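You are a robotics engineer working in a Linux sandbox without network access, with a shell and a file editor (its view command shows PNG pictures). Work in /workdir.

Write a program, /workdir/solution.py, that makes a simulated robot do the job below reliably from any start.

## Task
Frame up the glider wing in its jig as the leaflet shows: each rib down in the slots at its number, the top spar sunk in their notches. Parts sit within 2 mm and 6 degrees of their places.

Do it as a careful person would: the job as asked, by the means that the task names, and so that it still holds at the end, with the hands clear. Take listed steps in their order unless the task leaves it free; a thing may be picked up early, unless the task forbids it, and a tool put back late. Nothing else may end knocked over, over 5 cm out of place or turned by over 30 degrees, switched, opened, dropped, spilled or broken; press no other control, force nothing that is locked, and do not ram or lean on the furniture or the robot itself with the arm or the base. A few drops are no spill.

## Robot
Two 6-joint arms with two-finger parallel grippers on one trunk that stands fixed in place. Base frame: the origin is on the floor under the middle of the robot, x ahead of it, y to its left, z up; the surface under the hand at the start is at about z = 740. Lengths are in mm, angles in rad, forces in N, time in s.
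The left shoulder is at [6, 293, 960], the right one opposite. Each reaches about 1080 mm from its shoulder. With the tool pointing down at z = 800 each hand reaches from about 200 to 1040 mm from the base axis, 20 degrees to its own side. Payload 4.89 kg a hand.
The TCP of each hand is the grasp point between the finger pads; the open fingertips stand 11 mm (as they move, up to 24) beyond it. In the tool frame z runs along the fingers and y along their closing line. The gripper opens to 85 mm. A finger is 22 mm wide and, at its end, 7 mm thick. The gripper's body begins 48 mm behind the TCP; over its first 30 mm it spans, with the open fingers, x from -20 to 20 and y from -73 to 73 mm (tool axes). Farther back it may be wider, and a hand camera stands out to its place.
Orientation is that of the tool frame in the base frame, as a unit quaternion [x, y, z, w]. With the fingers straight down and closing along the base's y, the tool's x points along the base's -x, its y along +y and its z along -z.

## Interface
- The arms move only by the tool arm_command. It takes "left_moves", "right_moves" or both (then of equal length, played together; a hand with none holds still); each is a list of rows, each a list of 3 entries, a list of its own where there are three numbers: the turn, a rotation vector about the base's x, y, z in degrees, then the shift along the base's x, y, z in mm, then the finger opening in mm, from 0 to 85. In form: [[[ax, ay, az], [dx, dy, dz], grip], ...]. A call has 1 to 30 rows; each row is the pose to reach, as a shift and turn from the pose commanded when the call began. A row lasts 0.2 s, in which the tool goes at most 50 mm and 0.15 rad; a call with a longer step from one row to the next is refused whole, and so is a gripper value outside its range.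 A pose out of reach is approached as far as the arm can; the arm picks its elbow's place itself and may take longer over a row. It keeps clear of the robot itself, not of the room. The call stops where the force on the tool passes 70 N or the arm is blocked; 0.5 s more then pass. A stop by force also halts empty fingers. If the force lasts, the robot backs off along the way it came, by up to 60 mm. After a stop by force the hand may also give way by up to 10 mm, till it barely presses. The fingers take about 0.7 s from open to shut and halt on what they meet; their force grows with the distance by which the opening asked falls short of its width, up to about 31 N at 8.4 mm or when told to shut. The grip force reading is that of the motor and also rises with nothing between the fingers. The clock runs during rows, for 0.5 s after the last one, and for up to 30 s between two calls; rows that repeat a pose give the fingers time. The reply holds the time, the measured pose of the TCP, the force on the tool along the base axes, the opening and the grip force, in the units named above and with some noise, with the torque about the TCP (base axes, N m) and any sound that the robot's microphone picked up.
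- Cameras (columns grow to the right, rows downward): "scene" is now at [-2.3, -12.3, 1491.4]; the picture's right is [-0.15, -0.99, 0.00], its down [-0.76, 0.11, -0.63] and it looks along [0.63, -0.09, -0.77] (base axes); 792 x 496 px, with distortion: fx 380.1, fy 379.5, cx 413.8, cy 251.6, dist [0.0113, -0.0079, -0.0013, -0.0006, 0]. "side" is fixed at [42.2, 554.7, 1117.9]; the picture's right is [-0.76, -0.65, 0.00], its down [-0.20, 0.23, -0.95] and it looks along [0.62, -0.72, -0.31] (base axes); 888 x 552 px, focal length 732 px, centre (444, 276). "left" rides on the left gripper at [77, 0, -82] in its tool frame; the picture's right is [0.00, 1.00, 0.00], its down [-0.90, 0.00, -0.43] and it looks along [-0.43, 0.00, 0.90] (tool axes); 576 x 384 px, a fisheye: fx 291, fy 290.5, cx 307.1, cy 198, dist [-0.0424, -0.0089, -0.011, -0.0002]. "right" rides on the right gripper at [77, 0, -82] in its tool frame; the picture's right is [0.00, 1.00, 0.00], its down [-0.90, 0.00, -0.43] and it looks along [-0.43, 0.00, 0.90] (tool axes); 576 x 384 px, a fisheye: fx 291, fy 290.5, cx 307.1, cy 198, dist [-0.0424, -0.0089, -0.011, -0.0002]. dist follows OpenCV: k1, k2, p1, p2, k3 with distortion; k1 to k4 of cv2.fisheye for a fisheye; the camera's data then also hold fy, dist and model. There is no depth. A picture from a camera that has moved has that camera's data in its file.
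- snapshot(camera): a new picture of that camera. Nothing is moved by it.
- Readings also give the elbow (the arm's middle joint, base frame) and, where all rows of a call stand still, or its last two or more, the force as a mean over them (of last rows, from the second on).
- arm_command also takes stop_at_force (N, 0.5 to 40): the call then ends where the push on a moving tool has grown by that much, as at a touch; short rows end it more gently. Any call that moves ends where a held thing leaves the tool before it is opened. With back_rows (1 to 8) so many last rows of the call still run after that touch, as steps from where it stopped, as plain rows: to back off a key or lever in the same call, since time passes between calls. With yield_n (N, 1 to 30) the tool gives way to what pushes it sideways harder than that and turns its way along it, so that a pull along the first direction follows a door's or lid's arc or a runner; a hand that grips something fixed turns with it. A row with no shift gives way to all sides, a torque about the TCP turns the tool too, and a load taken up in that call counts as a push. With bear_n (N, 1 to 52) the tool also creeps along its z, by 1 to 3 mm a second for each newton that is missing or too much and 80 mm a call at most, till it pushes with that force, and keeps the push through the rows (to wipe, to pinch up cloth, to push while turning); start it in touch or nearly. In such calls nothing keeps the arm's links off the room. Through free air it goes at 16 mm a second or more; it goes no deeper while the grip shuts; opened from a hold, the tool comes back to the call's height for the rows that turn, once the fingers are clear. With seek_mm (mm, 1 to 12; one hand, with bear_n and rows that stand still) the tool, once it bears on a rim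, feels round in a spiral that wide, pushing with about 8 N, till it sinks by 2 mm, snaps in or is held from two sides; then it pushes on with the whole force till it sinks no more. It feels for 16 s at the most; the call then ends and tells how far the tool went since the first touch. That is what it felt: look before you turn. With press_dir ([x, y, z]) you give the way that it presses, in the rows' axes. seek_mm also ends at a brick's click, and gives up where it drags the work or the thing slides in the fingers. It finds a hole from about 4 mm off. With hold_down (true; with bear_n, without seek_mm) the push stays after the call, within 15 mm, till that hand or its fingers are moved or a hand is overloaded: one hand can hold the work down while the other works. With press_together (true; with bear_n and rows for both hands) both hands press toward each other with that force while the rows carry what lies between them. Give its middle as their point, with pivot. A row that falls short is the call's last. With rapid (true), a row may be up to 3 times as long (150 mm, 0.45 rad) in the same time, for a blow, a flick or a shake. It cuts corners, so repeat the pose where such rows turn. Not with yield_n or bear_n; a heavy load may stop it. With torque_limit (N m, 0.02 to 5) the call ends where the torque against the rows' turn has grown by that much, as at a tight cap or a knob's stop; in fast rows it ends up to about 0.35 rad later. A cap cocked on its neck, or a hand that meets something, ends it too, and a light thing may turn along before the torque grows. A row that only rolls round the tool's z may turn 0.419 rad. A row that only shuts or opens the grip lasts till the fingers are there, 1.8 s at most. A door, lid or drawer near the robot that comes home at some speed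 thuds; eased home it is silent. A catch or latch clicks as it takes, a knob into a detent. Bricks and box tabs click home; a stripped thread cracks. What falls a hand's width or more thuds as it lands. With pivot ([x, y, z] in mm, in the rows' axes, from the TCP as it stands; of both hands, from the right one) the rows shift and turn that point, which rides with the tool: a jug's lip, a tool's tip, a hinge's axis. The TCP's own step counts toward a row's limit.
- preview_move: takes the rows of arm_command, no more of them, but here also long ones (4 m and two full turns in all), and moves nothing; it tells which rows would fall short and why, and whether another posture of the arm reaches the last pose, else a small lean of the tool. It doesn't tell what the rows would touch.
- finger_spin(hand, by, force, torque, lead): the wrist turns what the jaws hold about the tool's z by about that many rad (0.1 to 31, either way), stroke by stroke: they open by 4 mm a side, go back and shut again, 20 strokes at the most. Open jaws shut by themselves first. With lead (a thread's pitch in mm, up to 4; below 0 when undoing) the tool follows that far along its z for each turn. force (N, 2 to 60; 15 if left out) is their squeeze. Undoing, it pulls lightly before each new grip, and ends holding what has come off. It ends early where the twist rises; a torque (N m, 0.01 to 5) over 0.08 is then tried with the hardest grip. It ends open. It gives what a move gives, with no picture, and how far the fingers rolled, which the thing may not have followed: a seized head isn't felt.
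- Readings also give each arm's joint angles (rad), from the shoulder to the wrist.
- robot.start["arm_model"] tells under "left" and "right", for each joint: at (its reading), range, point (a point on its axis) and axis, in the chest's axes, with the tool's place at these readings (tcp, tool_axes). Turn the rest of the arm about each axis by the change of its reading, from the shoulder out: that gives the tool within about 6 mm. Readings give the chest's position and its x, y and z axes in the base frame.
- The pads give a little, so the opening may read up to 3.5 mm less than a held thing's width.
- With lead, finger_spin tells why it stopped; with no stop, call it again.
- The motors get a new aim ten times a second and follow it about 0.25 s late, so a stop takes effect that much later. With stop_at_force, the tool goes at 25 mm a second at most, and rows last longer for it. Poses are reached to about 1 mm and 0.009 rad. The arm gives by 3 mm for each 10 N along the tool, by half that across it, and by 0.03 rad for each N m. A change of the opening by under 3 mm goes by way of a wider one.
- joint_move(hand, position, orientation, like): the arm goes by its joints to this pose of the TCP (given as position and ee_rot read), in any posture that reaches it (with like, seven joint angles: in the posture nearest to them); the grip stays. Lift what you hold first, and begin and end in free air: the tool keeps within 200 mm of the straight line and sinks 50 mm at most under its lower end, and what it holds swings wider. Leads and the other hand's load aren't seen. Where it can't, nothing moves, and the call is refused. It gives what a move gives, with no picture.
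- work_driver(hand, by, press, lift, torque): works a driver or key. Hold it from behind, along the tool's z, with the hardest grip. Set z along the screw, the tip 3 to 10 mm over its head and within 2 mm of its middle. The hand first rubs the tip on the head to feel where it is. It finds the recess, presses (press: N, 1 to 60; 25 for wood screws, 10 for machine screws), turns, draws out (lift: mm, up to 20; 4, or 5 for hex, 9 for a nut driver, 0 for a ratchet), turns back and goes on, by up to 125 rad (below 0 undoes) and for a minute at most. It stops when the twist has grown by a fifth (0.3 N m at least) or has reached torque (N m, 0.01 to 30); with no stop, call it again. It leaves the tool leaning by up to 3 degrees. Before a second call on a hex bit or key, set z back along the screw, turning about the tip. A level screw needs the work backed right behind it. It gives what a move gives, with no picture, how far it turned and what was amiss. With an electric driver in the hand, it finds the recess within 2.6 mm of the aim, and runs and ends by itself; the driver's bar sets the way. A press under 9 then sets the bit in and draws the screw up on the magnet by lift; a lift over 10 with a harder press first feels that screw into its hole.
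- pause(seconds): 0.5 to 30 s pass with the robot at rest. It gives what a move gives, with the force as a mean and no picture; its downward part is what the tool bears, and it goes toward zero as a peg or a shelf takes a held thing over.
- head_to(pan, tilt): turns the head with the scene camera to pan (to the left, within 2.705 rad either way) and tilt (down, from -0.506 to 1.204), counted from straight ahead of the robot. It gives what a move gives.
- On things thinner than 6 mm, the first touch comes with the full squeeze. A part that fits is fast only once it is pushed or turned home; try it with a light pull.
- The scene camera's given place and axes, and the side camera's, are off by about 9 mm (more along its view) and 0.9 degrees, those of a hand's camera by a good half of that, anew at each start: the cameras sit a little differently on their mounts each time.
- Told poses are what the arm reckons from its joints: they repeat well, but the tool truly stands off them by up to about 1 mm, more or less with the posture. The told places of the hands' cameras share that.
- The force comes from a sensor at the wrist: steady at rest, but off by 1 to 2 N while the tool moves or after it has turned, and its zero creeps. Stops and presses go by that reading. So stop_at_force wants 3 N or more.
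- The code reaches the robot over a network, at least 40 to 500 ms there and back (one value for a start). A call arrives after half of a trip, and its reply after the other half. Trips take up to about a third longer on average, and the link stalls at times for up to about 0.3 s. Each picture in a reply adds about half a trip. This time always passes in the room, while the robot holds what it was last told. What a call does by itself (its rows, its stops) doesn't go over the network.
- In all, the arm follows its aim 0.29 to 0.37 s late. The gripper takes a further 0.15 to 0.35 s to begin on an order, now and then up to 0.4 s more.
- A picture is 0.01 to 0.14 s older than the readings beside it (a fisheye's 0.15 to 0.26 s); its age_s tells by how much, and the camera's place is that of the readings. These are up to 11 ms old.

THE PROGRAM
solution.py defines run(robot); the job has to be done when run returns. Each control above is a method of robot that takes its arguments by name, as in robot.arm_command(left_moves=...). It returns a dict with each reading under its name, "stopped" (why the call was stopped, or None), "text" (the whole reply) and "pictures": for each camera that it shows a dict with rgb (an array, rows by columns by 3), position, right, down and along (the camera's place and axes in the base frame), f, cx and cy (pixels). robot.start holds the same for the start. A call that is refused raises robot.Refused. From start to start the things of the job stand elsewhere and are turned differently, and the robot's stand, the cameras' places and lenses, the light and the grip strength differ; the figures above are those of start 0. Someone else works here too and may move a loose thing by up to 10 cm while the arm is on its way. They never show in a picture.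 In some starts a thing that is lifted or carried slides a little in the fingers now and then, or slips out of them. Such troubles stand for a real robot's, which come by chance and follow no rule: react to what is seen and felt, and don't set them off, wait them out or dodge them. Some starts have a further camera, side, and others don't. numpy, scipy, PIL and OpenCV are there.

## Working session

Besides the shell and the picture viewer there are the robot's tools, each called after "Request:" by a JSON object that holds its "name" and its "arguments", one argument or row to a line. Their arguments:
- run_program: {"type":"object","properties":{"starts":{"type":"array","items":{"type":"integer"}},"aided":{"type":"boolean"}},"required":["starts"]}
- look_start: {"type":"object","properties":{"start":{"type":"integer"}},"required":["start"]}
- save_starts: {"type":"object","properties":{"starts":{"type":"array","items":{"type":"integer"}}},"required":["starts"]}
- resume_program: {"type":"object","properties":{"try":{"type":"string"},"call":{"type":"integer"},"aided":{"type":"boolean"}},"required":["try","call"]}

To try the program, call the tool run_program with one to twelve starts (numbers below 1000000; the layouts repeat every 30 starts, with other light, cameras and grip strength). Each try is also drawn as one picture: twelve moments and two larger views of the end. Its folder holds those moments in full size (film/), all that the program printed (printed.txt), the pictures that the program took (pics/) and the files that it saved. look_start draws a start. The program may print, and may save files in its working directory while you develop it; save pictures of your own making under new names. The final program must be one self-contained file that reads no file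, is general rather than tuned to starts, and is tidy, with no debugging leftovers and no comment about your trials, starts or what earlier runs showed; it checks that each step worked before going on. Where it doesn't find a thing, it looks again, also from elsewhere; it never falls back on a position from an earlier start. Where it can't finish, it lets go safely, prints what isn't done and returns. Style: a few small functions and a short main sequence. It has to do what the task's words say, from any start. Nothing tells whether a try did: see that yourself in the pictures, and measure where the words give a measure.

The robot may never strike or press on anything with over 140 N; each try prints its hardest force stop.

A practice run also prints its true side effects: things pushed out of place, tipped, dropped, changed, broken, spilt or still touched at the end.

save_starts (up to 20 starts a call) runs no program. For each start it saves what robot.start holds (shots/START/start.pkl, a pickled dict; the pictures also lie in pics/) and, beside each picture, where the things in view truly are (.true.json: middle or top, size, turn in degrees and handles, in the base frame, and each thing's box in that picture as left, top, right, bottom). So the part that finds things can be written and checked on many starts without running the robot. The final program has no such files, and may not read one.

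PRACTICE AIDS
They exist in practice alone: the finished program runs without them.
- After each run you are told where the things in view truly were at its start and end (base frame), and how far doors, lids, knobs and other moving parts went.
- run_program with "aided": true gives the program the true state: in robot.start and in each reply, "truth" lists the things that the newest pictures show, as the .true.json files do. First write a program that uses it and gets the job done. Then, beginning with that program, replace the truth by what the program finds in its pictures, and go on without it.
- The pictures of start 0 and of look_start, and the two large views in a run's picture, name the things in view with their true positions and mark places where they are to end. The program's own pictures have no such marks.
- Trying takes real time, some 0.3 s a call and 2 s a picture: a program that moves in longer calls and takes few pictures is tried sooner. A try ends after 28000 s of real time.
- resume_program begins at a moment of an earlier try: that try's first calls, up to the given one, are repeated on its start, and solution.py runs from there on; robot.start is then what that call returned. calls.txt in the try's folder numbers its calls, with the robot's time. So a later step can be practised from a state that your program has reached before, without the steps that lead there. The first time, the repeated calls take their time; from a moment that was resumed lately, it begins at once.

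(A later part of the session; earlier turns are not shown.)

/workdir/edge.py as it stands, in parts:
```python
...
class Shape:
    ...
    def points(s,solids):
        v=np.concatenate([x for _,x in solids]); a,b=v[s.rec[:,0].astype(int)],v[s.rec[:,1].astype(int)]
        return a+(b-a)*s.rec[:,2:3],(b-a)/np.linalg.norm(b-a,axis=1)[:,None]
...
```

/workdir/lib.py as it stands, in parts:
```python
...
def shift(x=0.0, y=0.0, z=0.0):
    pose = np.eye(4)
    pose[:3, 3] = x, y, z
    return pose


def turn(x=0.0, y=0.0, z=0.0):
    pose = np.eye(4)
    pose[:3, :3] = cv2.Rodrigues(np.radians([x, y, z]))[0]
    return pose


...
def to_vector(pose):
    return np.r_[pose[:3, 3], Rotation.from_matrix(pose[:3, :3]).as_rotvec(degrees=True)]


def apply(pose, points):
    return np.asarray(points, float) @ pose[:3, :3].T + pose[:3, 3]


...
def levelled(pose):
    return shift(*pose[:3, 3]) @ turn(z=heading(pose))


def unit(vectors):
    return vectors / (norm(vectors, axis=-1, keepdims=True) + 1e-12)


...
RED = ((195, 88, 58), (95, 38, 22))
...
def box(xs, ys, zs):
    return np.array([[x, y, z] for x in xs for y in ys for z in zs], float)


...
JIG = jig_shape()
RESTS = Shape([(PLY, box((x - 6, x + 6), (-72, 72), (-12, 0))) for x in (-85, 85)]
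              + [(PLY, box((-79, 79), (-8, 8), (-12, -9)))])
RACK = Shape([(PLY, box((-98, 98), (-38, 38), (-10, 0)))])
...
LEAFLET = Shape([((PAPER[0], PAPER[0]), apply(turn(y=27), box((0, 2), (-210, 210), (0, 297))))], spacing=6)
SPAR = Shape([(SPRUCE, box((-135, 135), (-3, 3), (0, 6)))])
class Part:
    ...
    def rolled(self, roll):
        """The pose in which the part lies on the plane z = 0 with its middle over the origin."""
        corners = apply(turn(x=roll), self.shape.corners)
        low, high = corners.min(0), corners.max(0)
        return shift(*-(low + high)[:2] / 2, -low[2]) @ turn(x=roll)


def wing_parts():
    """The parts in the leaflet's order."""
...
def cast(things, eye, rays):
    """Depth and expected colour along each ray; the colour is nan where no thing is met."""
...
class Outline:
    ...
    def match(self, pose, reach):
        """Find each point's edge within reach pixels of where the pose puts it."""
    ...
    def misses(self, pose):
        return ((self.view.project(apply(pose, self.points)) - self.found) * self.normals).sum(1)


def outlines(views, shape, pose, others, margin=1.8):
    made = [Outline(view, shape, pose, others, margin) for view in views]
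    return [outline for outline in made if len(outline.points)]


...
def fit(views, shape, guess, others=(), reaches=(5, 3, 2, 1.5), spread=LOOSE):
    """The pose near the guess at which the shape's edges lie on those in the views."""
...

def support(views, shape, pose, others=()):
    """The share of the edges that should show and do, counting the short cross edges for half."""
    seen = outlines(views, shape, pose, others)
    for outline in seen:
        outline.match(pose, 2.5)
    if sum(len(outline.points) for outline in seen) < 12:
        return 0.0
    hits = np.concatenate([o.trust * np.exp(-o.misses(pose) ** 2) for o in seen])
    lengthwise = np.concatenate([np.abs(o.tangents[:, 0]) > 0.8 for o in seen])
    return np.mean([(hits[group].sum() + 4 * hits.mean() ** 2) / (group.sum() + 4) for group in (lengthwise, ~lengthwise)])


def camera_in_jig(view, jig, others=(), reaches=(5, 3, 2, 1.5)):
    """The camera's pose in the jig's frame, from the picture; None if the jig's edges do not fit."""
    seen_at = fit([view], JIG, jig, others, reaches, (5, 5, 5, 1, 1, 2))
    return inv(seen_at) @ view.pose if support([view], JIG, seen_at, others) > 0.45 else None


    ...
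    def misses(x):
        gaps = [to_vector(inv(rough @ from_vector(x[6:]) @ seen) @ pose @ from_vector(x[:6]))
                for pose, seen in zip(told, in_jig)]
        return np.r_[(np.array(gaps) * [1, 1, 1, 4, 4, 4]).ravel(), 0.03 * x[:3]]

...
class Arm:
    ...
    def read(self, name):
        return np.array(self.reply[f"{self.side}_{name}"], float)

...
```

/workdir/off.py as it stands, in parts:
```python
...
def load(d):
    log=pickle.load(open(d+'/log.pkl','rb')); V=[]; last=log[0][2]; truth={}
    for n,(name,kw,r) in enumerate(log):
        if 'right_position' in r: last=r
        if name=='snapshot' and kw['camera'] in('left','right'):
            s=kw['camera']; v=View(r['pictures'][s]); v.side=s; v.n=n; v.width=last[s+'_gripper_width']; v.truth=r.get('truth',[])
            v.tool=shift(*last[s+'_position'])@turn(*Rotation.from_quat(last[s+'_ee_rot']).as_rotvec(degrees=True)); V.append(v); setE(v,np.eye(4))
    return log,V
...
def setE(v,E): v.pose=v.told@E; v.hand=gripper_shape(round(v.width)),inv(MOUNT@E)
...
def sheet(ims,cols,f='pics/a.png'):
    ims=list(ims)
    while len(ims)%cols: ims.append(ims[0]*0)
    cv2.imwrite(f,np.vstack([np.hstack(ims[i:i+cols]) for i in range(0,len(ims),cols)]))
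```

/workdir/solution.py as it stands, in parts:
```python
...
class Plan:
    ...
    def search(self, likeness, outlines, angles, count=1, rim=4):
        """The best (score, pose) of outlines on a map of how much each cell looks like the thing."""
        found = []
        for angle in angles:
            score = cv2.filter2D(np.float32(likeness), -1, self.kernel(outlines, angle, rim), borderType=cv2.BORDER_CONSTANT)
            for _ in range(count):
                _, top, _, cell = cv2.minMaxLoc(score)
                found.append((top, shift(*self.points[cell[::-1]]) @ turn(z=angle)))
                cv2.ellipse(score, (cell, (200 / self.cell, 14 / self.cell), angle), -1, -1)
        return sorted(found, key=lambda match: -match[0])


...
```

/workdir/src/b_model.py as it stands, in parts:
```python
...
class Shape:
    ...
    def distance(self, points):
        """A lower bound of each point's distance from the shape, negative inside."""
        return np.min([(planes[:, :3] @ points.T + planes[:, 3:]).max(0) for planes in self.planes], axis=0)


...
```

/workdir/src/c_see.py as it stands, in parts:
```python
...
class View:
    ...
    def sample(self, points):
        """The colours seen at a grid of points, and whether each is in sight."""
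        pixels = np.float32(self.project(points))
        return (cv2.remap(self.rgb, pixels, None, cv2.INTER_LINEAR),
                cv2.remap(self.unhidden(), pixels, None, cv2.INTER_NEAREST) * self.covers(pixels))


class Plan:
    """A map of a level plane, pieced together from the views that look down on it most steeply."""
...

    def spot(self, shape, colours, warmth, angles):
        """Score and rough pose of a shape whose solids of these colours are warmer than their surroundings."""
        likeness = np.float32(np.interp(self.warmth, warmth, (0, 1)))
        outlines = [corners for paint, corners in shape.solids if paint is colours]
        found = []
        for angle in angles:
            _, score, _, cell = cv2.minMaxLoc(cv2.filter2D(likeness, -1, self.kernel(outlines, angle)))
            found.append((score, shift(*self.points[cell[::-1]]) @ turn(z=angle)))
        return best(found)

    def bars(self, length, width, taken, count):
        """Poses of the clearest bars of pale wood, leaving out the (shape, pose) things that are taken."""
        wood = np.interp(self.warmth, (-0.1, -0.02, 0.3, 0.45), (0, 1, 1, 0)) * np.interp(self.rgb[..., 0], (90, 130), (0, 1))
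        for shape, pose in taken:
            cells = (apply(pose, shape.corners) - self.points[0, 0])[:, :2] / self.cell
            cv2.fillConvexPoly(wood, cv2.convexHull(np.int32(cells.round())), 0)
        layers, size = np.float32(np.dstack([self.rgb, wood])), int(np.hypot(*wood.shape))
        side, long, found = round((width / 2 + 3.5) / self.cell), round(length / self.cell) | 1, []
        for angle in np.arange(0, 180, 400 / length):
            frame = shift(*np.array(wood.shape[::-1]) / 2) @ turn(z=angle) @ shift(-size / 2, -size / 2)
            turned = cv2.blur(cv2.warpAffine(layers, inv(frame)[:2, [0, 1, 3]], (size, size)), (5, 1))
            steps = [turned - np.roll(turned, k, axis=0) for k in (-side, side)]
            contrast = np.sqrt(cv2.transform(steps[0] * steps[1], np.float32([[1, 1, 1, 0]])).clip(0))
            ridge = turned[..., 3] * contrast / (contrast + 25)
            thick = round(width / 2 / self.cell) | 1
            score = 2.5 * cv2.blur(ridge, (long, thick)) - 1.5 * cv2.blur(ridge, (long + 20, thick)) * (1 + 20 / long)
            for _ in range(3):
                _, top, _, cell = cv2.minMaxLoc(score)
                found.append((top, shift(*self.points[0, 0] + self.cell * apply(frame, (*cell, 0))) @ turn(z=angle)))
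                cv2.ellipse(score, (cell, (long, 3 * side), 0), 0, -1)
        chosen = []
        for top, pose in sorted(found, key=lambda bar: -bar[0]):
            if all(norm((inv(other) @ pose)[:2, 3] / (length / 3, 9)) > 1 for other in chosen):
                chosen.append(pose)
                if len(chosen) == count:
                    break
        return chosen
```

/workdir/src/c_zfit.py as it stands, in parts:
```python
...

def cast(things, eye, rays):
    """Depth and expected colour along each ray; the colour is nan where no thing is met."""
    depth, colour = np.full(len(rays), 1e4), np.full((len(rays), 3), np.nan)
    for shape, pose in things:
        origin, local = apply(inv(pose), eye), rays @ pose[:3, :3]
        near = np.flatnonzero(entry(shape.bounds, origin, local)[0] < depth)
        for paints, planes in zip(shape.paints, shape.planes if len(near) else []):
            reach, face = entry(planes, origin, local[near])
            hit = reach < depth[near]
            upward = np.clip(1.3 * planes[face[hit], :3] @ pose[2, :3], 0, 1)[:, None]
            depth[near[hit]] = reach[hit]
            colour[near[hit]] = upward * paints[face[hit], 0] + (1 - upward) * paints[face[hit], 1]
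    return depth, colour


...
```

View /workdir/pics/a.png

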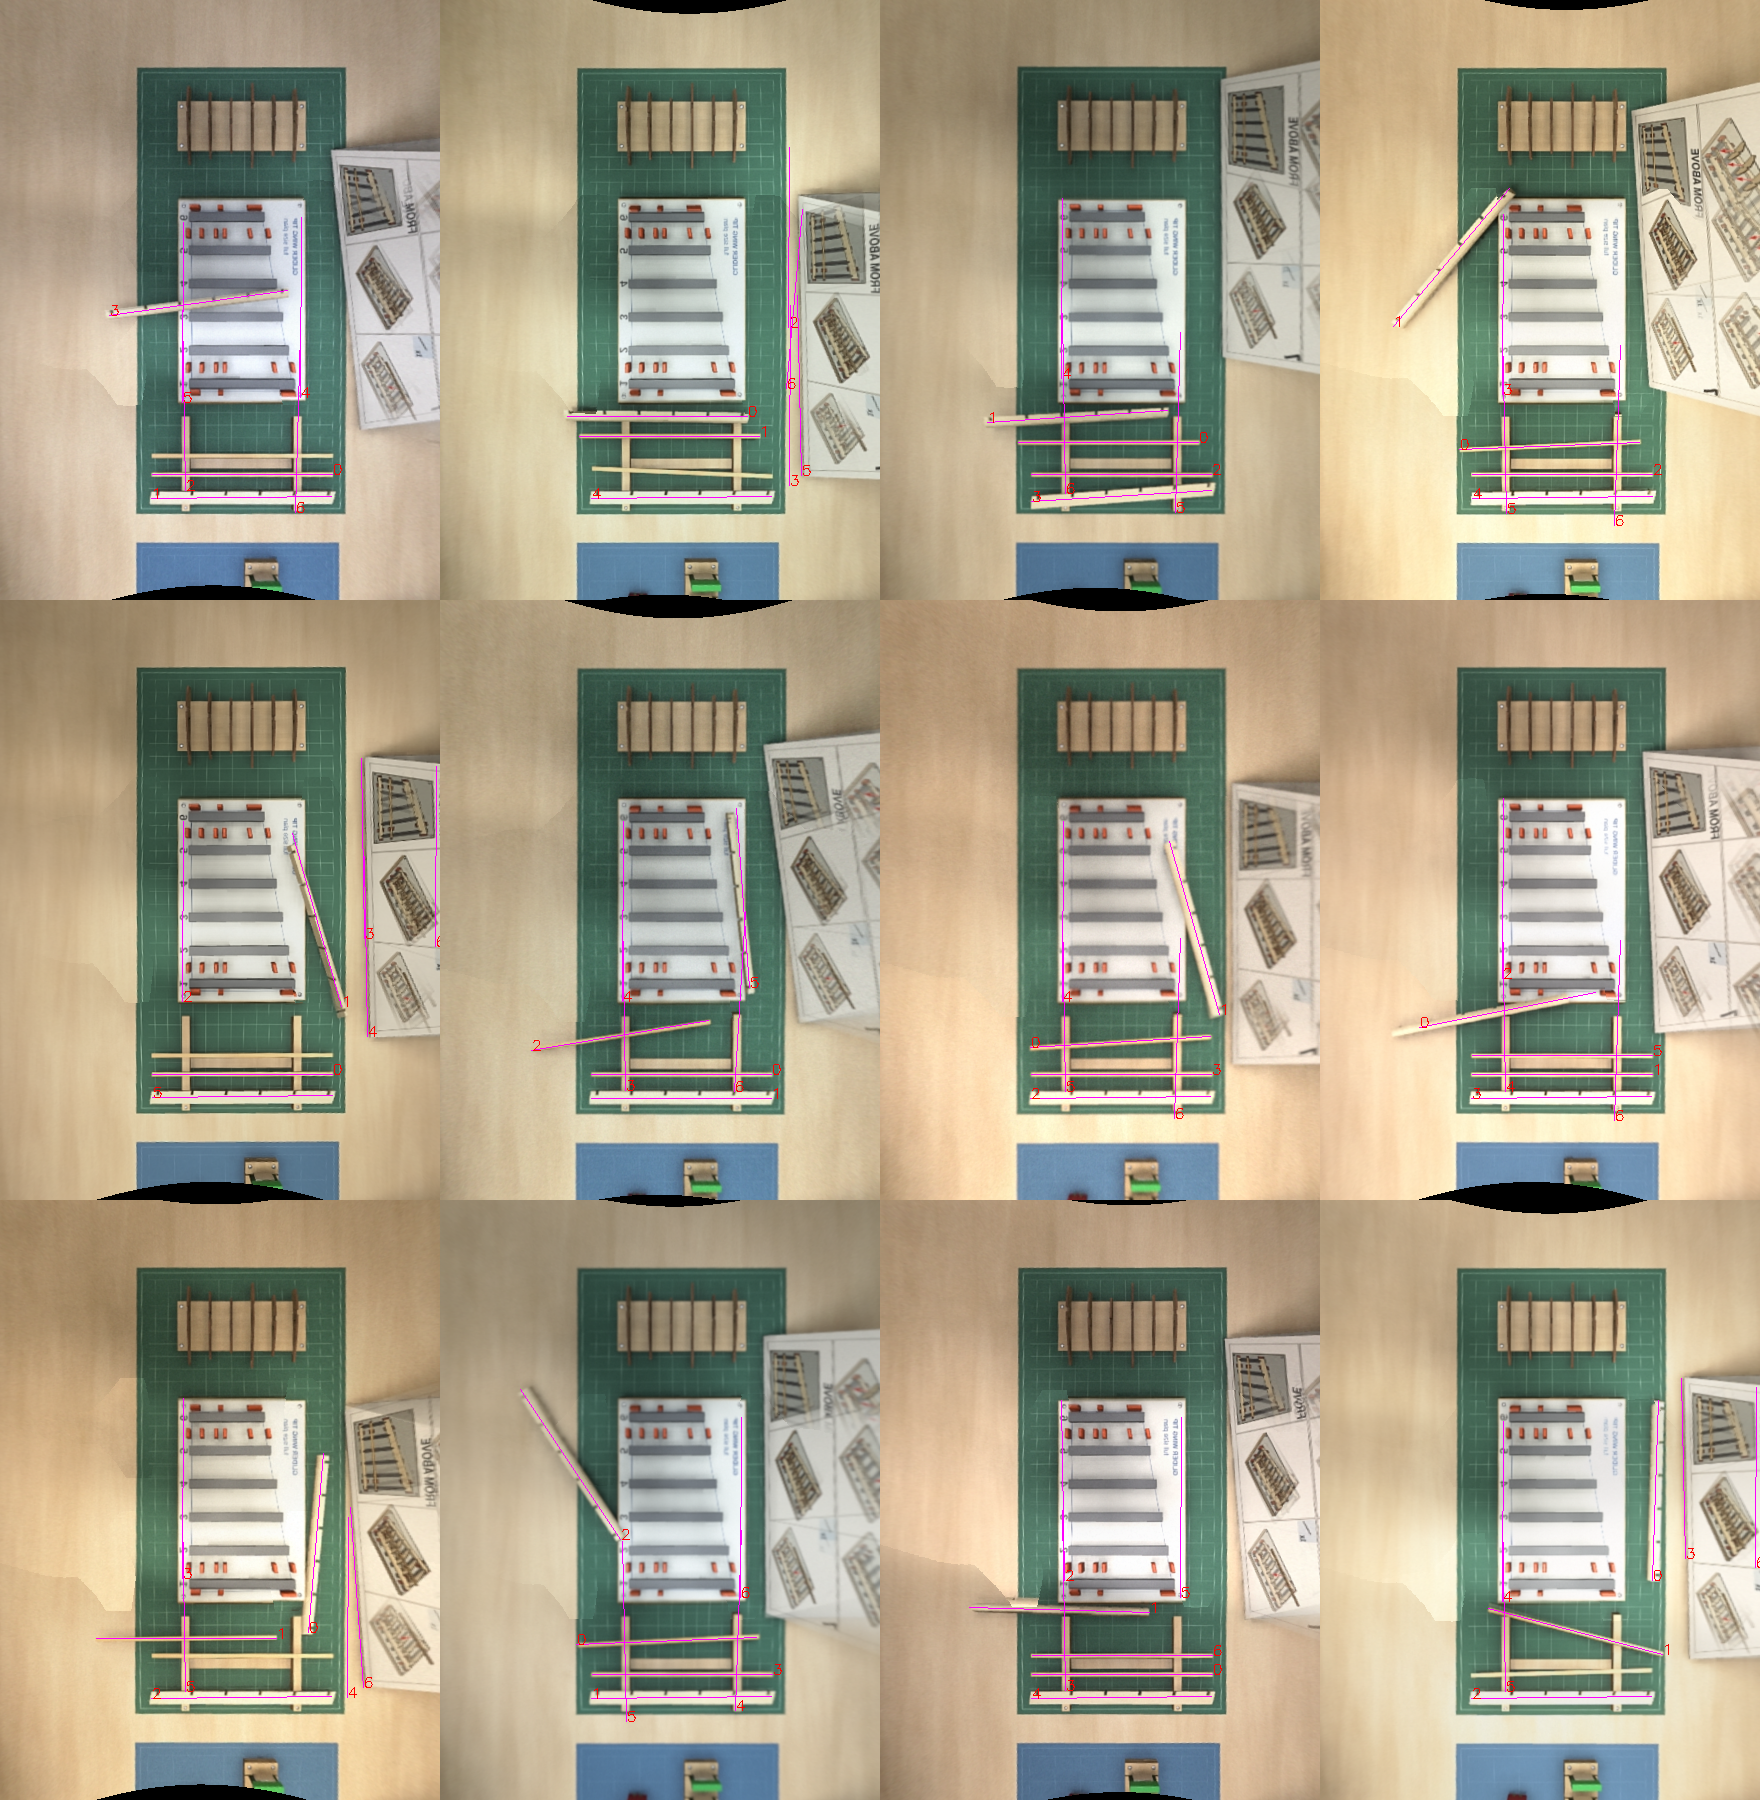

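```bash
cd /workdir && python3 - <<'E'
s=open('src/c_see.py').read()
a=s.index('    def spot('); b=s.index('        found = []\n        for angle in angles')
s=s[:a]+'''    def without(self, likeness, things):
        """The map of likeness with the places of (shape, pose) things blanked."""
        for shape, pose in things:
            cells = (apply(pose, shape.corners) - self.points[0, 0])[:, :2] / self.cell
            cv2.fillConvexPoly(likeness, cv2.convexHull(np.int32(cells.round())), 0)
        return likeness

    def spot(self, likeness, outlines, angles):
        """Score and rough pose of outlines on a map of how much each cell looks like them."""
'''+s[b:]
s=s.replace("cv2.filter2D(likeness,","cv2.filter2D(np.float32(likeness),")
a=s.index('        for shape, pose in taken:'); b=s.index('        layers, size')
s=s[:a]+s[b:]
s=s.replace("np.dstack([self.rgb, wood])","np.dstack([self.rgb, self.without(wood, taken)])")
s=s.replace('''    def bars(''','''    def jig(self, angles=range(0, 360, 3)):
        blocks = [corners for colours, corners in JIG.solids if colours is RED]
        return self.spot(np.interp(self.warmth, (0.2, 0.6), (0, 1)), blocks, angles)

    def stand(self, shape, taken):
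        bare = self.without(np.interp(self.warmth, (-0.2, 0.05), (0, 1)), taken)
        return self.spot(bare, [corners for _, corners in shape.solids], range(0, 180, 3))

    def leaflet(self, taken):
        white = np.interp(self.rgb.min(2) / (self.rgb.max(2) + 5), (0.75, 0.92), (0, 1))
        return self.spot(self.without(white, taken), [box((0, 60), (-210, 210), (0,))], range(-40, 41, 2))

    def bars(''')
open('src/c_see.py','w').write(s)
s=open('src/c_zfit.py').read()
a=s.index('def support('); b=s.index('def camera_in_jig')
s=s[:a]+'''def share_seen(seen, pose):
    """The share of the edges that should show and do; the short cross edges count for half of it."""
    if sum(len(outline.points) for outline in seen) < 12:
        return 0.0
    for outline in seen:
        outline.match(pose, 2.5)
    hits = np.concatenate([o.trust * np.exp(-o.misses(pose) ** 2) for o in seen])
    lengthwise = np.concatenate([np.abs(o.tangents[:, 0]) > 0.8 for o in seen])
    return np.mean([(hits[group].sum() + 4 * hits.mean() ** 2) / (group.sum() + 4) for group in (lengthwise, ~lengthwise)])


def support(views, shape, pose, others=()):
    return share_seen(outlines(views, shape, pose, others), pose)


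def fit_sliding(views, shape, guess, others, travel, spread):
    """Support and pose of a long shape that may lie up to travel farther along than guessed."""
    pose = fit(views, shape, guess, others, (7, 4, 2.5), spread)
    seen = outlines(views, shape, pose, others)
    if share_seen(seen, pose) > 0.12:
        slide = max(np.arange(-travel, travel + 1, 2), key=lambda x: share_seen(seen, pose @ shift(x)))
        pose = fit(views, shape, pose @ shift(slide), others, (3, 2, 1.5), spread)
    return support(views, shape, pose, others), pose


'''+s[b:]
open('src/c_zfit.py','w').write(s)
E
cat > src/c_zz.py <<'E'
def lying(bar, length, plan, things, table_z):
    """The pose of a bar seen on the plan, lowered along the lines of sight till it rests on something."""
    ends = apply(bar, [(-length / 2, 0, 0), (length / 2, 0, 0)])
    eyes = np.array([min((view.eye for view in plan.views), key=lambda eye: norm(eye - end)) for end in ends])
    along, slopes = np.linspace(-0.5, 0.5, 60), np.linspace(-70, 70, 141)
    for _ in range(2):
        sky = ends.mean(0) + (0, 0, 5000)
        rays = unit(np.linspace(*ends, len(along)) - sky)
        ground = np.maximum(sky[2] + cast(things, sky, rays)[0] * rays[:, 2], table_z)
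        middles = (ground - np.outer(slopes, along)).max(1)
        heights = middles.min() + slopes[middles.argmin()] * along[[0, -1]]
        ends = eyes + (ends - eyes) * ((heights + 6 - eyes[:, 2]) / (ends - eyes)[:, 2])[:, None]
    x, y, z = unit(ends[1] - ends[0])
    return shift(*ends.mean(0) - (0, 0, 6)) @ turn(z=np.degrees(np.arctan2(y, x))) @ turn(y=-np.degrees(np.arcsin(z)))


E
cat > t4.py <<'E'
from off import *
cal=pickle.load(open('cal7.pkl','rb'));ims=[]
for d,(E,J) in list(cal.items())[int(sys.argv[1])::2]:
    log,V=load(d)
    for v in V:setE(v,E)
    t=time.time(); J=levelled(J); W=[V[i] for i in (0,1,5,6)]
    pl=Plan(W,apply(J,(0,0,-9)),330,450,1.5); F=[(JIG,J)]
    for sh in (RACK,RESTS):
        F.append((sh,fit(W,sh,pl.stand(sh,F)[1],F,(8,5,3,2),(8,8,2,.02,.02,3))))
    sc,g=Plan(W,apply(J,(100,0,-20)),330,500,3).leaflet(F)
    Lf=fit(W,LEAFLET,g,F,(10,6,3),(15,15,.1,.02,.02,5)); 
    truth={ (x['name'],tuple(x['centre'])):x for v in V for x in v.truth}.values()
    print(d[-2:],[to_vector(inv(J)@p)[[0,1,2,5]].round(1).tolist() for _,p in F[1:]],round(sc,2),to_vector(g)[[0,1,5]].round(),to_vector(Lf@shift(96.5))[[0,1,5]].round(),[(x['centre'][:2],x['yaw']+90) for x in truth if x['name']=='wing leaflet'][:1])
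    F.append((LEAFLET,Lf))
    pl=Plan(W,apply(J,(0,0,-4)),330,450,1.5); P=wing_parts(); placed=[]
    for p in [P[2],P[1],P[9],P[0]]:
        t=time.time();res=[]
        for k,bar in enumerate(pl.bars(270,p.width,placed+F[3:],5)):
            g=lying(bar,270,pl,F[:3],J[2,3]-20); U=sorted(V,key=lambda v:norm(v.eye-g[:3,3]))[:3]
            for r in p.rolls:
                for f in (0,180):
                    res.append((*fit_sliding(U,p.shape,g@turn(z=f)@p.rolled(r),F+placed,40,(5,5,4,.1,2,2)),k,r,f))
        res.sort(key=lambda x:-x[0]); pose=res[0][1]; placed.append((p.shape,pose)); c=apply(pose,p.middle)
        tr=min((x for x in truth if p.name.split()[-1] in x['name'] and (p.name.split()[0] in x['name'] or 'spar' in p.name)),key=lambda x:norm(x['centre']-c))
        print('   ',p.name[:4],(c-tr['centre']).round(),[(round(float(x[0]),2),*x[2:]) for x in (res[:4] if p.shape is not SPAR else res[:5:2])],round(time.time()-t))
E
export OMP_NUM_THREADS=1; python3 -c "import off"; sed -i "s/^os.system.*/src=''.join(open(f).read() for f in sorted(glob.glob('src\/[a-y]_*.py')))\nif src!=open('lib.py').read(): open('lib.py','w').write(src)/" off.py; python3 t4.py 0 > o0 & python3 t4.py 1 > o1; wait; cat o0 o1
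```

```text
30 [[32.3, -262.0, -9.8, 0.0], [32.2, 238.2, -8.0, 0.0]] 0.42 [ 790. -104.   -6.] [ 887. -117.   -7.] [([884.0, -116.0], -6.0)]
    trai [ -88. -303.   -6.] [(0.91, 2, 0, 180), (0.85, 2, 165, 0), (0.83, 0, 0, 0), (0.64, 0, 165, 0)] 8
    bott [-0.  0.  4.] [(0.92, 1, 0, 0), (0.87, 0, 0, 0), (0.5, 4, 0, 180)] 5
    top  [-0.  0.  4.] [(0.87, 0, 0, 0), (0.59, 4, 0, 180), (0.5, 3, 0, 180)] 5
    lead [161.   9. -15.] [(0.99, 1, 153, 0), (0.96, 1, -90, 0), (0.72, 2, 0, 0), (0.55, 2, -90, 180)] 14
37 [[32.2, -262.1, -9.9, 0.0], [32.2, 245.6, -8.3, -0.1]] 0.39 [ 784. -182.    0.] [ 881. -180.   -0.] [([878.0, -214.0], 0.0)]
    trai [ -88. -276.   -8.] [(0.98, 2, 0, 180), (0.76, 0, 0, 180), (0.65, 2, 165, 180), (0.6, 0, 165, 180)] 7
    bott [0. 0. 0.] [(0.81, 0, 0, 0), (0.81, 1, 0, 0), (0.46, 2, 0, 180)] 4
    top  [0. 0. 0.] [(0.81, 0, 0, 0), (0.5, 4, 0, 180), (0.46, 1, 0, 180)] 4
    lead [-1. -0.  1.] [(0.8, 0, 0, 0), (0.63, 3, 153, 0), (0.55, 3, -90, 0), (0.55, 0, 153, 180)] 12
42 [[32.1, -262.0, -9.8, 0.0], [31.9, 243.9, -8.1, -0.0]] 0.25 [ 872. -145.    0.] [ 971. -147.   -1.] [([968.0, -145.0], -1.0)]
    trai [-1. -1.  2.] [(0.83, 0, 0, 0), (0.74, 1, 0, 180), (0.58, 0, 165, 0), (0.55, 1, 165, 180)] 7
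    bott [-1. -1.  3.] [(0.92, 1, 0, 0), (0.86, 0, 0, 180), (0.57, 2, 0, 0)] 5
    top  [-0. -1.  3.] [(0.86, 0, 0, 180), (0.57, 1, 0, 0), (0.4, 4, 0, 0)] 5
    lead [-2. -0. -4.] [(0.55, 0, 153, 0), (0.51, 3, 153, 0), (0.51, 0, 0, 0), (0.51, 3, 77, 0)] 14
44 [[32.3, -261.8, -10.2, 0.0], [31.6, 245.1, -8.0, 0.0]] 0.22 [800. -56.   0.] [886. -55.  -0.] [([894.0, -54.0], 0.0)]
    trai [-1. -0.  2.] [(0.68, 0, 0, 0), (0.68, 3, 0, 180), (0.68, 3, 165, 180), (0.62, 1, 165, 180)] 7
    bott [-1. -1.  2.] [(0.78, 1, 0, 180), (0.75, 0, 0, 0), (0.44, 3, 0, 0)] 4
    top  [-2. -0.  3.] [(0.75, 0, 0, 0), (0.44, 2, 0, 0), (0.4, 4, 0, 180)] 4
    lead [ 0. -1.  1.] [(0.54, 0, 0, 180), (0.51, 0, 77, 180), (0.5, 2, 0, 0), (0.48, 0, -90, 180)] 15
52 [[32.3, -261.9, -10.3, -0.0], [32.2, 244.5, -7.2, 0.1]] 0.13 [809. -13.  -4.] [905. -26.  -5.] [([899.0, -27.0], -5.0)]
    trai [1. 1. 1.] [(0.78, 0, 0, 0), (0.67, 1, 165, 180), (0.65, 4, 165, 180), (0.62, 0, 165, 180)] 8
    bott [1. 1. 2.] [(0.92, 0, 0, 0), (0.9, 1, 0, 0), (0.63, 4, 0, 180)] 4
    top  [1. 1. 2.] [(0.9, 0, 0, 0), (0.63, 3, 0, 180), (0.46, 1, 0, 180)] 4
    lead [-194.  -75.    5.] [(0.74, 1, -90, 0), (0.7, 0, 0, 180), (0.6, 3, 77, 180), (0.57, 0, 77, 0)] 13
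57 [[32.4, -261.8, -10.3, 0.0], [31.8, 244.9, -7.2, -0.0]] 0.28 [ 803. -121.   -4.] [ 902. -131.   -5.] [([897.0, -131.0], -5.0)]
    trai [ -87. -305.   -8.] [(0.96, 1, 165, 180), (0.94, 4, 0, 0), (0.87, 1, 0, 180), (0.84, 4, 165, 180)] 7
    bott [1. 1. 5.] [(0.93, 1, 0, 0), (0.92, 0, 0, 180), (0.55, 3, 0, 180)] 4
    top  [1. 1. 5.] [(0.92, 0, 0, 180), (0.55, 2, 0, 180), (0.51, 4, 0, 0)] 4
    lead [ 186. -171.    0.] [(0.95, 2, -90, 0), (0.89, 2, 153, 0), (0.71, 0, -90, 180), (0.48, 1, -90, 180)] 13
32 [[32.0, -261.8, -9.6, 0.1], [31.8, 244.9, -8.1, -0.1]] 0.41 [813. -36.   0.] [911. -38.  -2.] [([908.0, -37.0], -1.0)]
    trai [-1. -1.  1.] [(0.86, 1, 0, 180), (0.64, 1, 165, 180), (0.59, 1, 165, 0), (0.55, 4, 0, 0)] 7
    bott [-1. -2.  2.] [(0.87, 1, 0, 0), (0.8, 0, 0, 180), (0.55, 2, 0, 0)] 5
    top  [-1. -1.  2.] [(0.8, 0, 0, 180), (0.55, 1, 0, 0), (0.48, 2, 0, 0)] 5
    lead [-2. -1.  3.] [(0.86, 0, 0, 180), (0.6, 3, 77, 180), (0.59, 0, 153, 0), (0.58, 0, -90, 0)] 13
38 [[32.3, -261.8, -9.5, 0.1], [32.1, 245.2, -8.2, 0.0]] 0.22 [797. -68. -28.] [ 877. -113.  -28.] [([844.0, -173.0], -4.0)]
    trai [ -89. -277.   -7.] [(0.95, 2, 0, 180), (0.73, 0, 0, 180), (0.59, 1, 0, 180), (0.59, 1, 165, 0)] 7
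    bott [1. 1. 3.] [(0.9, 0, 0, 180), (0.85, 1, 0, 180), (0.45, 4, 0, 0)] 3
    top  [1. 1. 3.] [(0.85, 0, 0, 180), (0.59, 4, 0, 0), (0.45, 3, 0, 0)] 3
    lead [-0.  1.  3.] [(0.63, 0, 0, 0), (0.59, 3, -90, 180), (0.55, 0, -90, 180), (0.51, 0, 77, 180)] 13
43 [[32.2, -261.6, -9.8, 0.1], [31.9, 245.1, -8.1, 0.0]] 0.4 [ 830. -116.   -8.] [ 929. -129.   -8.] [([927.0, -129.0], -8.0)]
    trai [-1. -0.  3.] [(0.85, 0, 0, 0), (0.68, 1, 0, 180), (0.63, 0, 165, 180), (0.6, 0, 165, 0)] 7
    bott [-1. -0.  3.] [(0.93, 0, 0, 0), (0.83, 1, 0, 180), (0.48, 2, 0, 180)] 4
    top  [-1. -0.  3.] [(0.83, 0, 0, 180), (0.48, 1, 0, 180), (0.36, 3, 0, 180)] 4
    lead [ 0. -1.  3.] [(0.79, 1, -90, 180), (0.49, 1, -90, 0), (0.42, 4, -90, 180), (0.39, 4, 77, 0)] 13
51 [[32.2, -262.1, -9.7, 0.0], [32.3, 238.4, -8.1, -0.0]] 0.29 [ 860. -150.   -2.] [ 961. -156.   -3.] [([958.0, -156.0], -3.0)]
    trai [0. 1. 1.] [(0.69, 0, 0, 0), (0.57, 0, 165, 180), (0.47, 2, 165, 0), (0.44, 1, 0, 0)] 6
    bott [0. 1. 2.] [(0.86, 0, 0, 0), (0.85, 1, 0, 180), (0.39, 2, 0, 0)] 4
    top  [0. 1. 2.] [(0.85, 0, 0, 180), (0.39, 1, 0, 0), (0.36, 3, 0, 180)] 4
    lead [208.  11.   2.] [(0.49, 3, 0, 180), (0.43, 0, -90, 0), (0.41, 0, 0, 0), (0.41, 0, 77, 180)] 13
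56 [[32.4, -262.0, -9.8, -0.0], [31.9, 245.0, -8.2, 0.0]] 0.42 [ 754. -129.   -2.] [ 853. -129.   -1.] [([851.0, -128.0], -1.0)]
    trai [-0. -1.  3.] [(0.8, 0, 0, 0), (0.66, 1, 165, 0), (0.62, 0, 165, 180), (0.61, 0, 165, 0)] 7
    bott [-0. -1.  4.] [(0.77, 0, 0, 0), (0.64, 1, 0, 0), (0.4, 2, 0, 180)] 4
    top  [-4. -0.  4.] [(0.64, 0, 0, 0), (0.4, 1, 0, 180), (0.13, 4, 0, 0)] 4
    lead [-1. -0.  3.] [(0.75, 0, 0, 0), (0.67, 1, -90, 0), (0.56, 3, -90, 0), (0.54, 2, 77, 180)] 13
59 [[32.2, -261.9, -10.2, 0.0], [32.0, 245.5, -8.5, 0.0]] 0.37 [824. -65.   0.] [922. -66.  -1.] [([917.0, -65.0], -1.0)]
    trai [ -86. -310.   -6.] [(0.98, 2, 0, 180), (0.8, 0, 0, 0), (0.65, 0, 165, 180), (0.6, 2, 0, 0)] 7
    bott [ 1. -1.  2.] [(0.84, 1, 0, 0), (0.77, 0, 0, 0), (0.54, 2, 0, 180)] 4
    top  [ 1. -1.  3.] [(0.77, 0, 0, 0), (0.54, 1, 0, 180), (0.47, 2, 0, 180)] 4
    lead [64. 91. -5.] [(0.7, 3, 153, 0), (0.59, 1, 0, 0), (0.59, 0, 0, 180), (0.55, 3, 77, 180)] 13
```

```bash
cd /workdir && cat > t5.py <<'E'
from off import *
cal=pickle.load(open('cal7.pkl','rb'));ims=[]
for d,(E,J) in list(cal.items()):
    log,V=load(d)
    for v in V:setE(v,E)
    J=levelled(J)
    def col(v,pts):
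        c,s=v.sample(np.array(pts,float)[None]); return np.median(c[0][s[0]>0],0) if s.sum() else np.ones(3)
    lf=[x for v in V for x in v.truth if x['name']=='wing leaflet'][0]
    Lf=shift(*lf['centre'][:2],740)@turn(z=lf['yaw']+90)@shift(-94)@turn(y=27)
    ys=np.linspace(-1,1,21)
    pa=col(V[5],apply(J,[(20+40*s,y,-8) for s in ys for y in (-50,0,50)]))
    cs=[col(V[1],apply(Lf,[(0,190*s,z) for s in ys for z in (8,15,25)])),col(V[5],apply(J,[(-180,100*s,-20) for s in ys])),col(V[6],apply(J,[(31+100*s,297,-3) for s in ys])),col(V[5],apply(J,[(-100,100*s,-20) for s in ys]))]
    print(d[-2:],pa.round(),*[f"| {c.round()} {np.log(c[0]/c[1]*pa[1]/pa[0]):.2f} {np.log(c[0]/c[2]*pa[2]/pa[0]):.2f}" for c in cs])
    ims.append(np.uint8(Plan([V[i] for i in (0,1,5,6)],apply(J,(100,0,-20)),330,500,3).rgb[...,::-1]))
sheet(ims,6)
E
OMP_NUM_THREADS=1 python3 t5.py
```

```text
30 [217. 206. 204.] | [173. 171. 174.] -0.05 -0.07 | [226. 208. 188.] 0.03 0.13 | [244. 240. 225.] -0.04 0.02 | [ 78. 116. 107.] -0.45 -0.38
32 [212. 223. 215.] | [178. 181. 168.] 0.04 0.08 | [226. 216. 180.] 0.09 0.24 | [232. 237. 213.] 0.03 0.11 | [ 79. 125. 104.] -0.40 -0.25
37 [205. 213. 208.] | [185. 184. 173.] 0.04 0.08 | [209. 193. 161.] 0.12 0.27 | [238. 225. 189.] 0.09 0.24 | [ 67. 105.  91.] -0.41 -0.29
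38 [240. 238. 222.] | [218. 208. 185.] 0.04 0.09 | [251. 238. 196.] 0.04 0.17 | [254. 252. 232.] 0.00 0.01 | [ 96. 140. 111.] -0.39 -0.23
42 [221. 221. 209.] | [181. 173. 156.] 0.05 0.10 | [219. 199. 161.] 0.10 0.25 | [231. 226. 195.] 0.02 0.12 | [ 76. 112.  91.] -0.39 -0.24
43 [190. 194. 190.] | [164. 163. 153.] 0.02 0.07 | [200. 186. 156.] 0.09 0.25 | [238. 236. 210.] 0.03 0.13 | [ 68. 106.  90.] -0.41 -0.26
44 [216. 209. 199.] | [193. 181. 166.] 0.03 0.07 | [234. 205. 168.] 0.10 0.25 | [254. 255. 224.] -0.03 0.04 | [ 82. 118.  98.] -0.39 -0.26
51 [236. 233. 226.] | [219. 206. 193.] 0.05 0.09 | [241. 216. 180.] 0.10 0.25 | [254. 255. 238.] -0.01 0.02 | [ 85. 124. 103.] -0.39 -0.23
52 [244. 237. 218.] | [205. 190. 167.] 0.05 0.09 | [242. 215. 171.] 0.09 0.24 | [250. 245. 210.] -0.01 0.06 | [ 82. 116.  90.] -0.38 -0.21
56 [202. 210. 210.] | [176. 177. 171.] 0.04 0.07 | [217. 202. 173.] 0.11 0.27 | [239. 232. 204.] 0.07 0.20 | [ 76. 118. 103.] -0.40 -0.27
57 [236. 230. 224.] | [215. 204. 195.] 0.03 0.04 | [248. 217. 182.] 0.11 0.26 | [240. 221. 192.] 0.06 0.17 | [ 86. 125. 107.] -0.40 -0.27
59 [245. 245. 237.] | [218. 210. 196.] 0.03 0.07 | [254. 241. 207.] 0.05 0.17 | [239. 236. 227.] 0.01 0.02 | [ 97. 143. 119.] -0.39 -0.24
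```

View /workdir/pics/a.png

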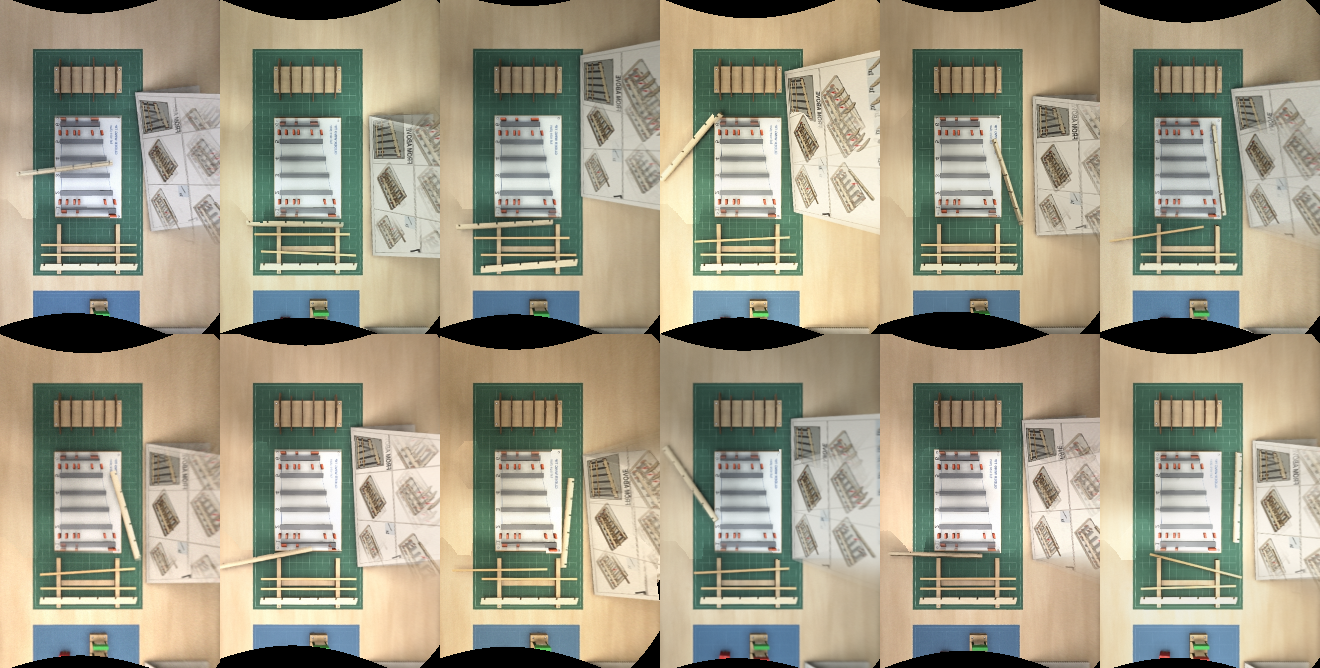

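```bash
cd /workdir && python3 - <<'E'
s=open('src/c_see.py').read()
a=s.index('    def leaflet('); b=s.index('    def bars(')
s=s[:a]+'''    def leaflet(self, taken):
        tint = np.log((self.rgb[..., 0] + 10) / (self.rgb[..., 2] + 10))
        white = self.without(np.interp(tint - np.median(tint), (-0.35, -0.25, -0.12, -0.04), (0, 1, 1, 0)), taken)
        foot = np.maximum(white - np.roll(white, round(12 / self.cell), axis=1), 0)
        return self.spot(foot, [box((0, 12), (-210, 210), (0,))], range(-40, 41))

'''+s[b:]
open('src/c_see.py','w').write(s)
s=open('src/c_zfit.py').read()
s=s.replace("(hits[group].sum() + 4 * hits.mean() ** 2) / (group.sum() + 4)","hits[group].sum() / (group.sum() + 4)")
s=s.replace('''    return support(views, shape, pose, others), pose
''','''    sunk = np.mean(distance(others, apply(pose, shape.points)) < -3)
    return support(views, shape, pose, others) - 2 * sunk, pose
''')
s=s.replace('''def cast(''','''def distance(things, points):
    return np.min([shape.distance(apply(inv(pose), points)) for shape, pose in things], axis=0)


def cast(''')
open('src/c_zfit.py','w').write(s)
s=open('t4.py').read()
s=s.replace("(5,5,4,.1,2,2)","(5,5,1,.1,.7,2)").replace("[P[2],P[1],P[9],P[0]]","[P[1],P[9],P[2],P[0]]").replace("for f in (0,180):","for f in (0,180)[:1+(p.shape is not SPAR)]:").replace("res[:5:2]","res[:3]").replace("[to_vector(inv(J)@p)[[0,1,2,5]].round(1).tolist() for _,p in F[1:]],","")
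s=s.replace("        print('   ',p.name","        if p is not P[9]: print('   ',p.name")
open('t4.py','w').write(s)
E
export OMP_NUM_THREADS=1; python3 -c "import off"; python3 t4.py 0 > o0 & python3 t4.py 1 > o1; wait; cat o0 o1
```

```text
30 0.39 [ 790. -107.   -8.] [ 887. -117.   -7.] [([884.0, -116.0], -6.0)]
    bott [-0.  0.  4.] [(0.82, 1, 0, 0), (0.76, 0, 0, 0), (0.36, 3, 0, 0)] 3
    trai [-0.  0.  3.] [(0.81, 0, 0, 0), (0.6, 0, 165, 0), (0.53, 0, 165, 180), (0.44, 0, 0, 180)] 8
    lead [0. 0. 3.] [(0.72, 0, 0, 0), (0.6, 2, -90, 0), (0.54, 0, -90, 180), (0.49, 0, -90, 0)] 15
37 0.73 [ 781. -215.    0.] [ 881. -214.   -0.] [([878.0, -214.0], 0.0)]
    bott [0. 0. 0.] [(0.73, 0, 0, 0), (0.71, 1, 0, 0), (0.41, 2, 0, 0)] 3
    trai [ 1.  0. -0.] [(0.76, 0, 0, 180), (0.55, 0, 165, 0), (0.52, 0, 165, 180), (0.42, 0, 0, 0)] 7
    lead [-1. -0.  1.] [(0.78, 0, 0, 0), (0.54, 0, 153, 180), (0.54, 1, -90, 180), (0.5, 0, -90, 180)] 13
42 0.71 [ 875. -142.   -2.] [ 971. -147.   -1.] [([968.0, -145.0], -1.0)]
    bott [-1. -1.  3.] [(0.81, 1, 0, 0), (0.75, 0, 0, 0), (0.56, 2, 0, 0)] 3
    trai [-1. -1.  2.] [(0.81, 0, 0, 0), (0.56, 0, 165, 0), (0.53, 0, 165, 180), (0.36, 0, 0, 180)] 7
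    lead [-2. -0. -4.] [(0.53, 0, 153, 0), (0.5, 0, 0, 0), (0.47, 3, 0, 180), (0.42, 3, 0, 0)] 14
44 0.34 [458.  22.   0.] [554.  25.   0.] [([894.0, -54.0], 0.0)]
    bott [-2. -0.  3.] [(0.74, 2, 0, 0), (0.44, 1, 0, 0), (0.35, 3, 0, 0)] 3
    trai [ 106. -250.    5.] [(0.63, 0, 165, 180), (0.53, 3, 0, 180), (0.49, 0, 165, 0), (0.46, 0, 0, 0)] 6
    lead [  63. -206.   -9.] [(0.49, 3, 0, 0), (0.47, 3, -90, 0), (0.43, 3, 0, 180), (0.41, 3, 153, 180)] 11
52 0.47 [740.  44.   6.] [825.  56.   5.] [([899.0, -27.0], -5.0)]
    bott [1. 1. 2.] [(0.82, 0, 0, 0), (0.74, 1, 0, 0), (0.37, 3, 0, 0)] 3
    trai [-50.   1.   1.] [(0.62, 0, 0, 0), (0.53, 0, 165, 180), (0.44, 0, 165, 0), (0.39, 1, 165, 0)] 7
    lead [-197.  -52.   11.] [(0.43, 0, -90, 180), (0.38, 4, 0, 0), (0.36, 3, 0, 180), (0.34, 0, 77, 180)] 13
57 0.4 [ 806. -124.   -5.] [ 902. -131.   -5.] [([897.0, -131.0], -5.0)]
    bott [1. 1. 5.] [(0.84, 1, 0, 0), (0.82, 0, 0, 0), (0.51, 3, 0, 0)] 3
    trai [1. 1. 4.] [(0.76, 0, 0, 0), (0.58, 0, 165, 180), (0.47, 0, 165, 0), (0.41, 0, 0, 180)] 6
    lead [ 185. -142.    2.] [(0.7, 3, -90, 0), (0.68, 0, -90, 180), (0.47, 0, 0, 0), (0.45, 0, 77, 180)] 12
32 0.39 [816. -39.  -2.] [911. -38.  -2.] [([908.0, -37.0], -1.0)]
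    bott [-1. -2.  2.] [(0.77, 1, 0, 0), (0.7, 0, 0, 0), (0.48, 2, 0, 0)] 3
    trai [-1. -1.  1.] [(0.84, 1, 0, 180), (0.58, 1, 165, 0), (0.58, 1, 165, 180), (0.54, 3, 0, 0)] 7
    lead [-2. -1.  3.] [(0.84, 0, 0, 180), (0.59, 0, 153, 0), (0.57, 0, -90, 0), (0.5, 0, -90, 180)] 12
38 0.61 [461.  55.   0.] [556.  86.  -0.] [([844.0, -173.0], -4.0)]
    bott [74.  1.  3.] [(0.38, 1, 0, 0), (0.38, 3, 0, 0), (0.35, 4, 0, 0)] 3
    trai [-164. -357.    4.] [(0.69, 0, 165, 0), (0.67, 0, 0, 180), (0.48, 0, 0, 0), (0.47, 2, 165, 180)] 6
    lead [252.  74.   3.] [(0.43, 1, 153, 0), (0.39, 2, -90, 0), (0.36, 2, 77, 0), (0.35, 0, 153, 0)] 11
43 0.38 [ 509. -233.    0.] [ 610. -235.    1.] [([927.0, -129.0], -8.0)]
    bott [-0. -0.  3.] [(0.8, 0, 0, 0), (0.7, 1, 0, 0), (0.4, 3, 0, 0)] 3
    trai [-1. -0.  3.] [(0.84, 0, 0, 0), (0.71, 0, 165, 180), (0.56, 0, 165, 0), (0.52, 0, 0, 180)] 6
    lead [ 0. -0.  2.] [(0.73, 0, -90, 180), (0.4, 1, 0, 180), (0.37, 3, 77, 180), (0.36, 0, 153, 0)] 11
51 0.44 [824. -27.   0.] [922. -25.   1.] [([958.0, -156.0], -3.0)]
    bott [0. 1. 2.] [(0.7, 2, 0, 0), (0.65, 0, 0, 0), (0.33, 1, 0, 0)] 2
    trai [0. 1. 1.] [(0.69, 0, 0, 0), (0.55, 0, 165, 180), (0.4, 0, 165, 0), (0.39, 2, 0, 0)] 6
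    lead [46. -9.  4.] [(0.42, 0, -90, 0), (0.4, 0, 77, 180), (0.39, 0, 153, 180), (0.37, 0, 77, 0)] 12
56 0.56 [ 754. -126.   -1.] [ 853. -129.   -1.] [([851.0, -128.0], -1.0)]
    bott [-0. -1.  4.] [(0.72, 0, 0, 0), (0.58, 1, 0, 0), (0.35, 2, 0, 0)] 3
    trai [-0. -1.  3.] [(0.78, 0, 0, 0), (0.64, 1, 165, 0), (0.61, 0, 165, 180), (0.57, 0, 165, 0)] 7
    lead [-1. -0.  3.] [(0.74, 0, 0, 0), (0.5, 0, 77, 180), (0.5, 0, -90, 180), (0.44, 0, 153, 180)] 13
59 0.56 [461.  22.   0.] [558.  18.  -0.] [([917.0, -65.0], -1.0)]
    bott [ 180. -259.   -6.] [(0.46, 0, 0, 0), (0.42, 1, 0, 0), (0.36, 2, 0, 0)] 3
    trai [ 198. -211.   -9.] [(0.53, 2, 165, 180), (0.53, 0, 0, 0), (0.53, 0, 165, 180), (0.51, 4, 165, 180)] 6
    lead [3. 0. 4.] [(0.7, 0, 0, 180), (0.55, 0, 77, 0), (0.53, 0, -90, 0), (0.5, 4, 77, 180)] 10
```

```bash
cd /workdir && python3 - <<'E'
s=open('src/c_see.py').read()
a=s.index('    def leaflet('); b=s.index('    def bars(')
s=s[:a]+'''    def leaflet(self, taken):
        """The leaflet is paler in tint than the table and, unlike a glare, has print nearby."""
        red = self.rgb[..., 0]
        tint = np.log((red + 10) / (self.rgb[..., 2] + 10))
        white = np.interp(tint - np.median(tint), (-0.4, -0.3, -0.1, -0.02), (0, 1, 1, 0))
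        ink = (cv2.morphologyEx(red, cv2.MORPH_BLACKHAT, np.ones((5, 5))) > 15) & (self.warmth > -0.15)
        printed = cv2.blur(self.without(np.float32(ink), taken), (35, 35)) > 0.015
        self.dbg = white * printed
        return self.spot(self.without(white * printed, taken), [box((0, 100), (-210, 210), (0,))], range(-30, 31, 2))

'''+s[b:]
open('src/c_see.py','w').write(s)
E
cat > t5.py <<'E'
from off import *
cal=pickle.load(open('cal7.pkl','rb'));ims=[]
for d,(E,J) in list(cal.items()):
    log,V=load(d)
    for v in V:setE(v,E)
    J=levelled(J); W=[V[i] for i in (0,1,5,6)]; F=[(JIG,J),(RACK,J@shift(32,-262,-10)),(RESTS,J@shift(32,245,-8))]
    lf=[x for v in V for x in v.truth if x['name']=='wing leaflet'][0]
    pl=Plan(W,apply(J,(100,0,-20)),330,500,3); sc,g=pl.leaflet(F)
    Lf=fit(W,LEAFLET,g,F,(25,15,8,4,3),(25,25,.1,.02,.02,5)); 
    print(d[-2:],round(sc,2),to_vector(g@shift(94))[[0,1,5]].round(),to_vector(Lf@shift(94))[[0,1,5]].round(),lf['centre'][:2],lf['yaw']+90,round(support(W,LEAFLET,Lf,F),2))
    ims.append(np.uint8(pl.dbg*255))
sheet(ims,6)
E
OMP_NUM_THREADS=1 python3 t5.py
```

```text
30 0.34 [ 949. -123.   -6.] [ 965. -105.   -0.] [884.0, -116.0] -6.0 0.13
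32 0.33 [982. -33.   0.] [994.  -5.   5.] [908.0, -37.0] -1.0 0.13
37 0.33 [ 938. -183.   -6.] [ 923. -206.   -8.] [878.0, -214.0] 0.0 0.11
38 0.32 [ 789. -131.   -2.] [ 771. -132.    5.] [844.0, -173.0] -4.0 0.11
42 0.38 [1044. -145.    2.] [1056. -127.    6.] [968.0, -145.0] -1.0 0.11
43 0.29 [ 870. -179.   -2.] [ 853. -177.    0.] [927.0, -129.0] -8.0 0.13
44 0.28 [957. -50.   2.] [967. -31.  10.] [894.0, -54.0] 0.0 0.12
51 0.36 [912. -93.   0.] [915. -88.   1.] [958.0, -156.0] -3.0 0.1
52 0.39 [786.  26.   0.] [821.  15.   1.] [899.0, -27.0] -5.0 0.18
56 0.3 [ 898. -132.   -4.] [ 898. -130.    4.] [851.0, -128.0] -1.0 0.18
57 0.36 [ 963. -128.   -2.] [ 971. -123.    6.] [897.0, -131.0] -5.0 0.14
59 0.37 [789. -17.   0.] [800. -13.  -3.] [917.0, -65.0] -1.0 0.11
```

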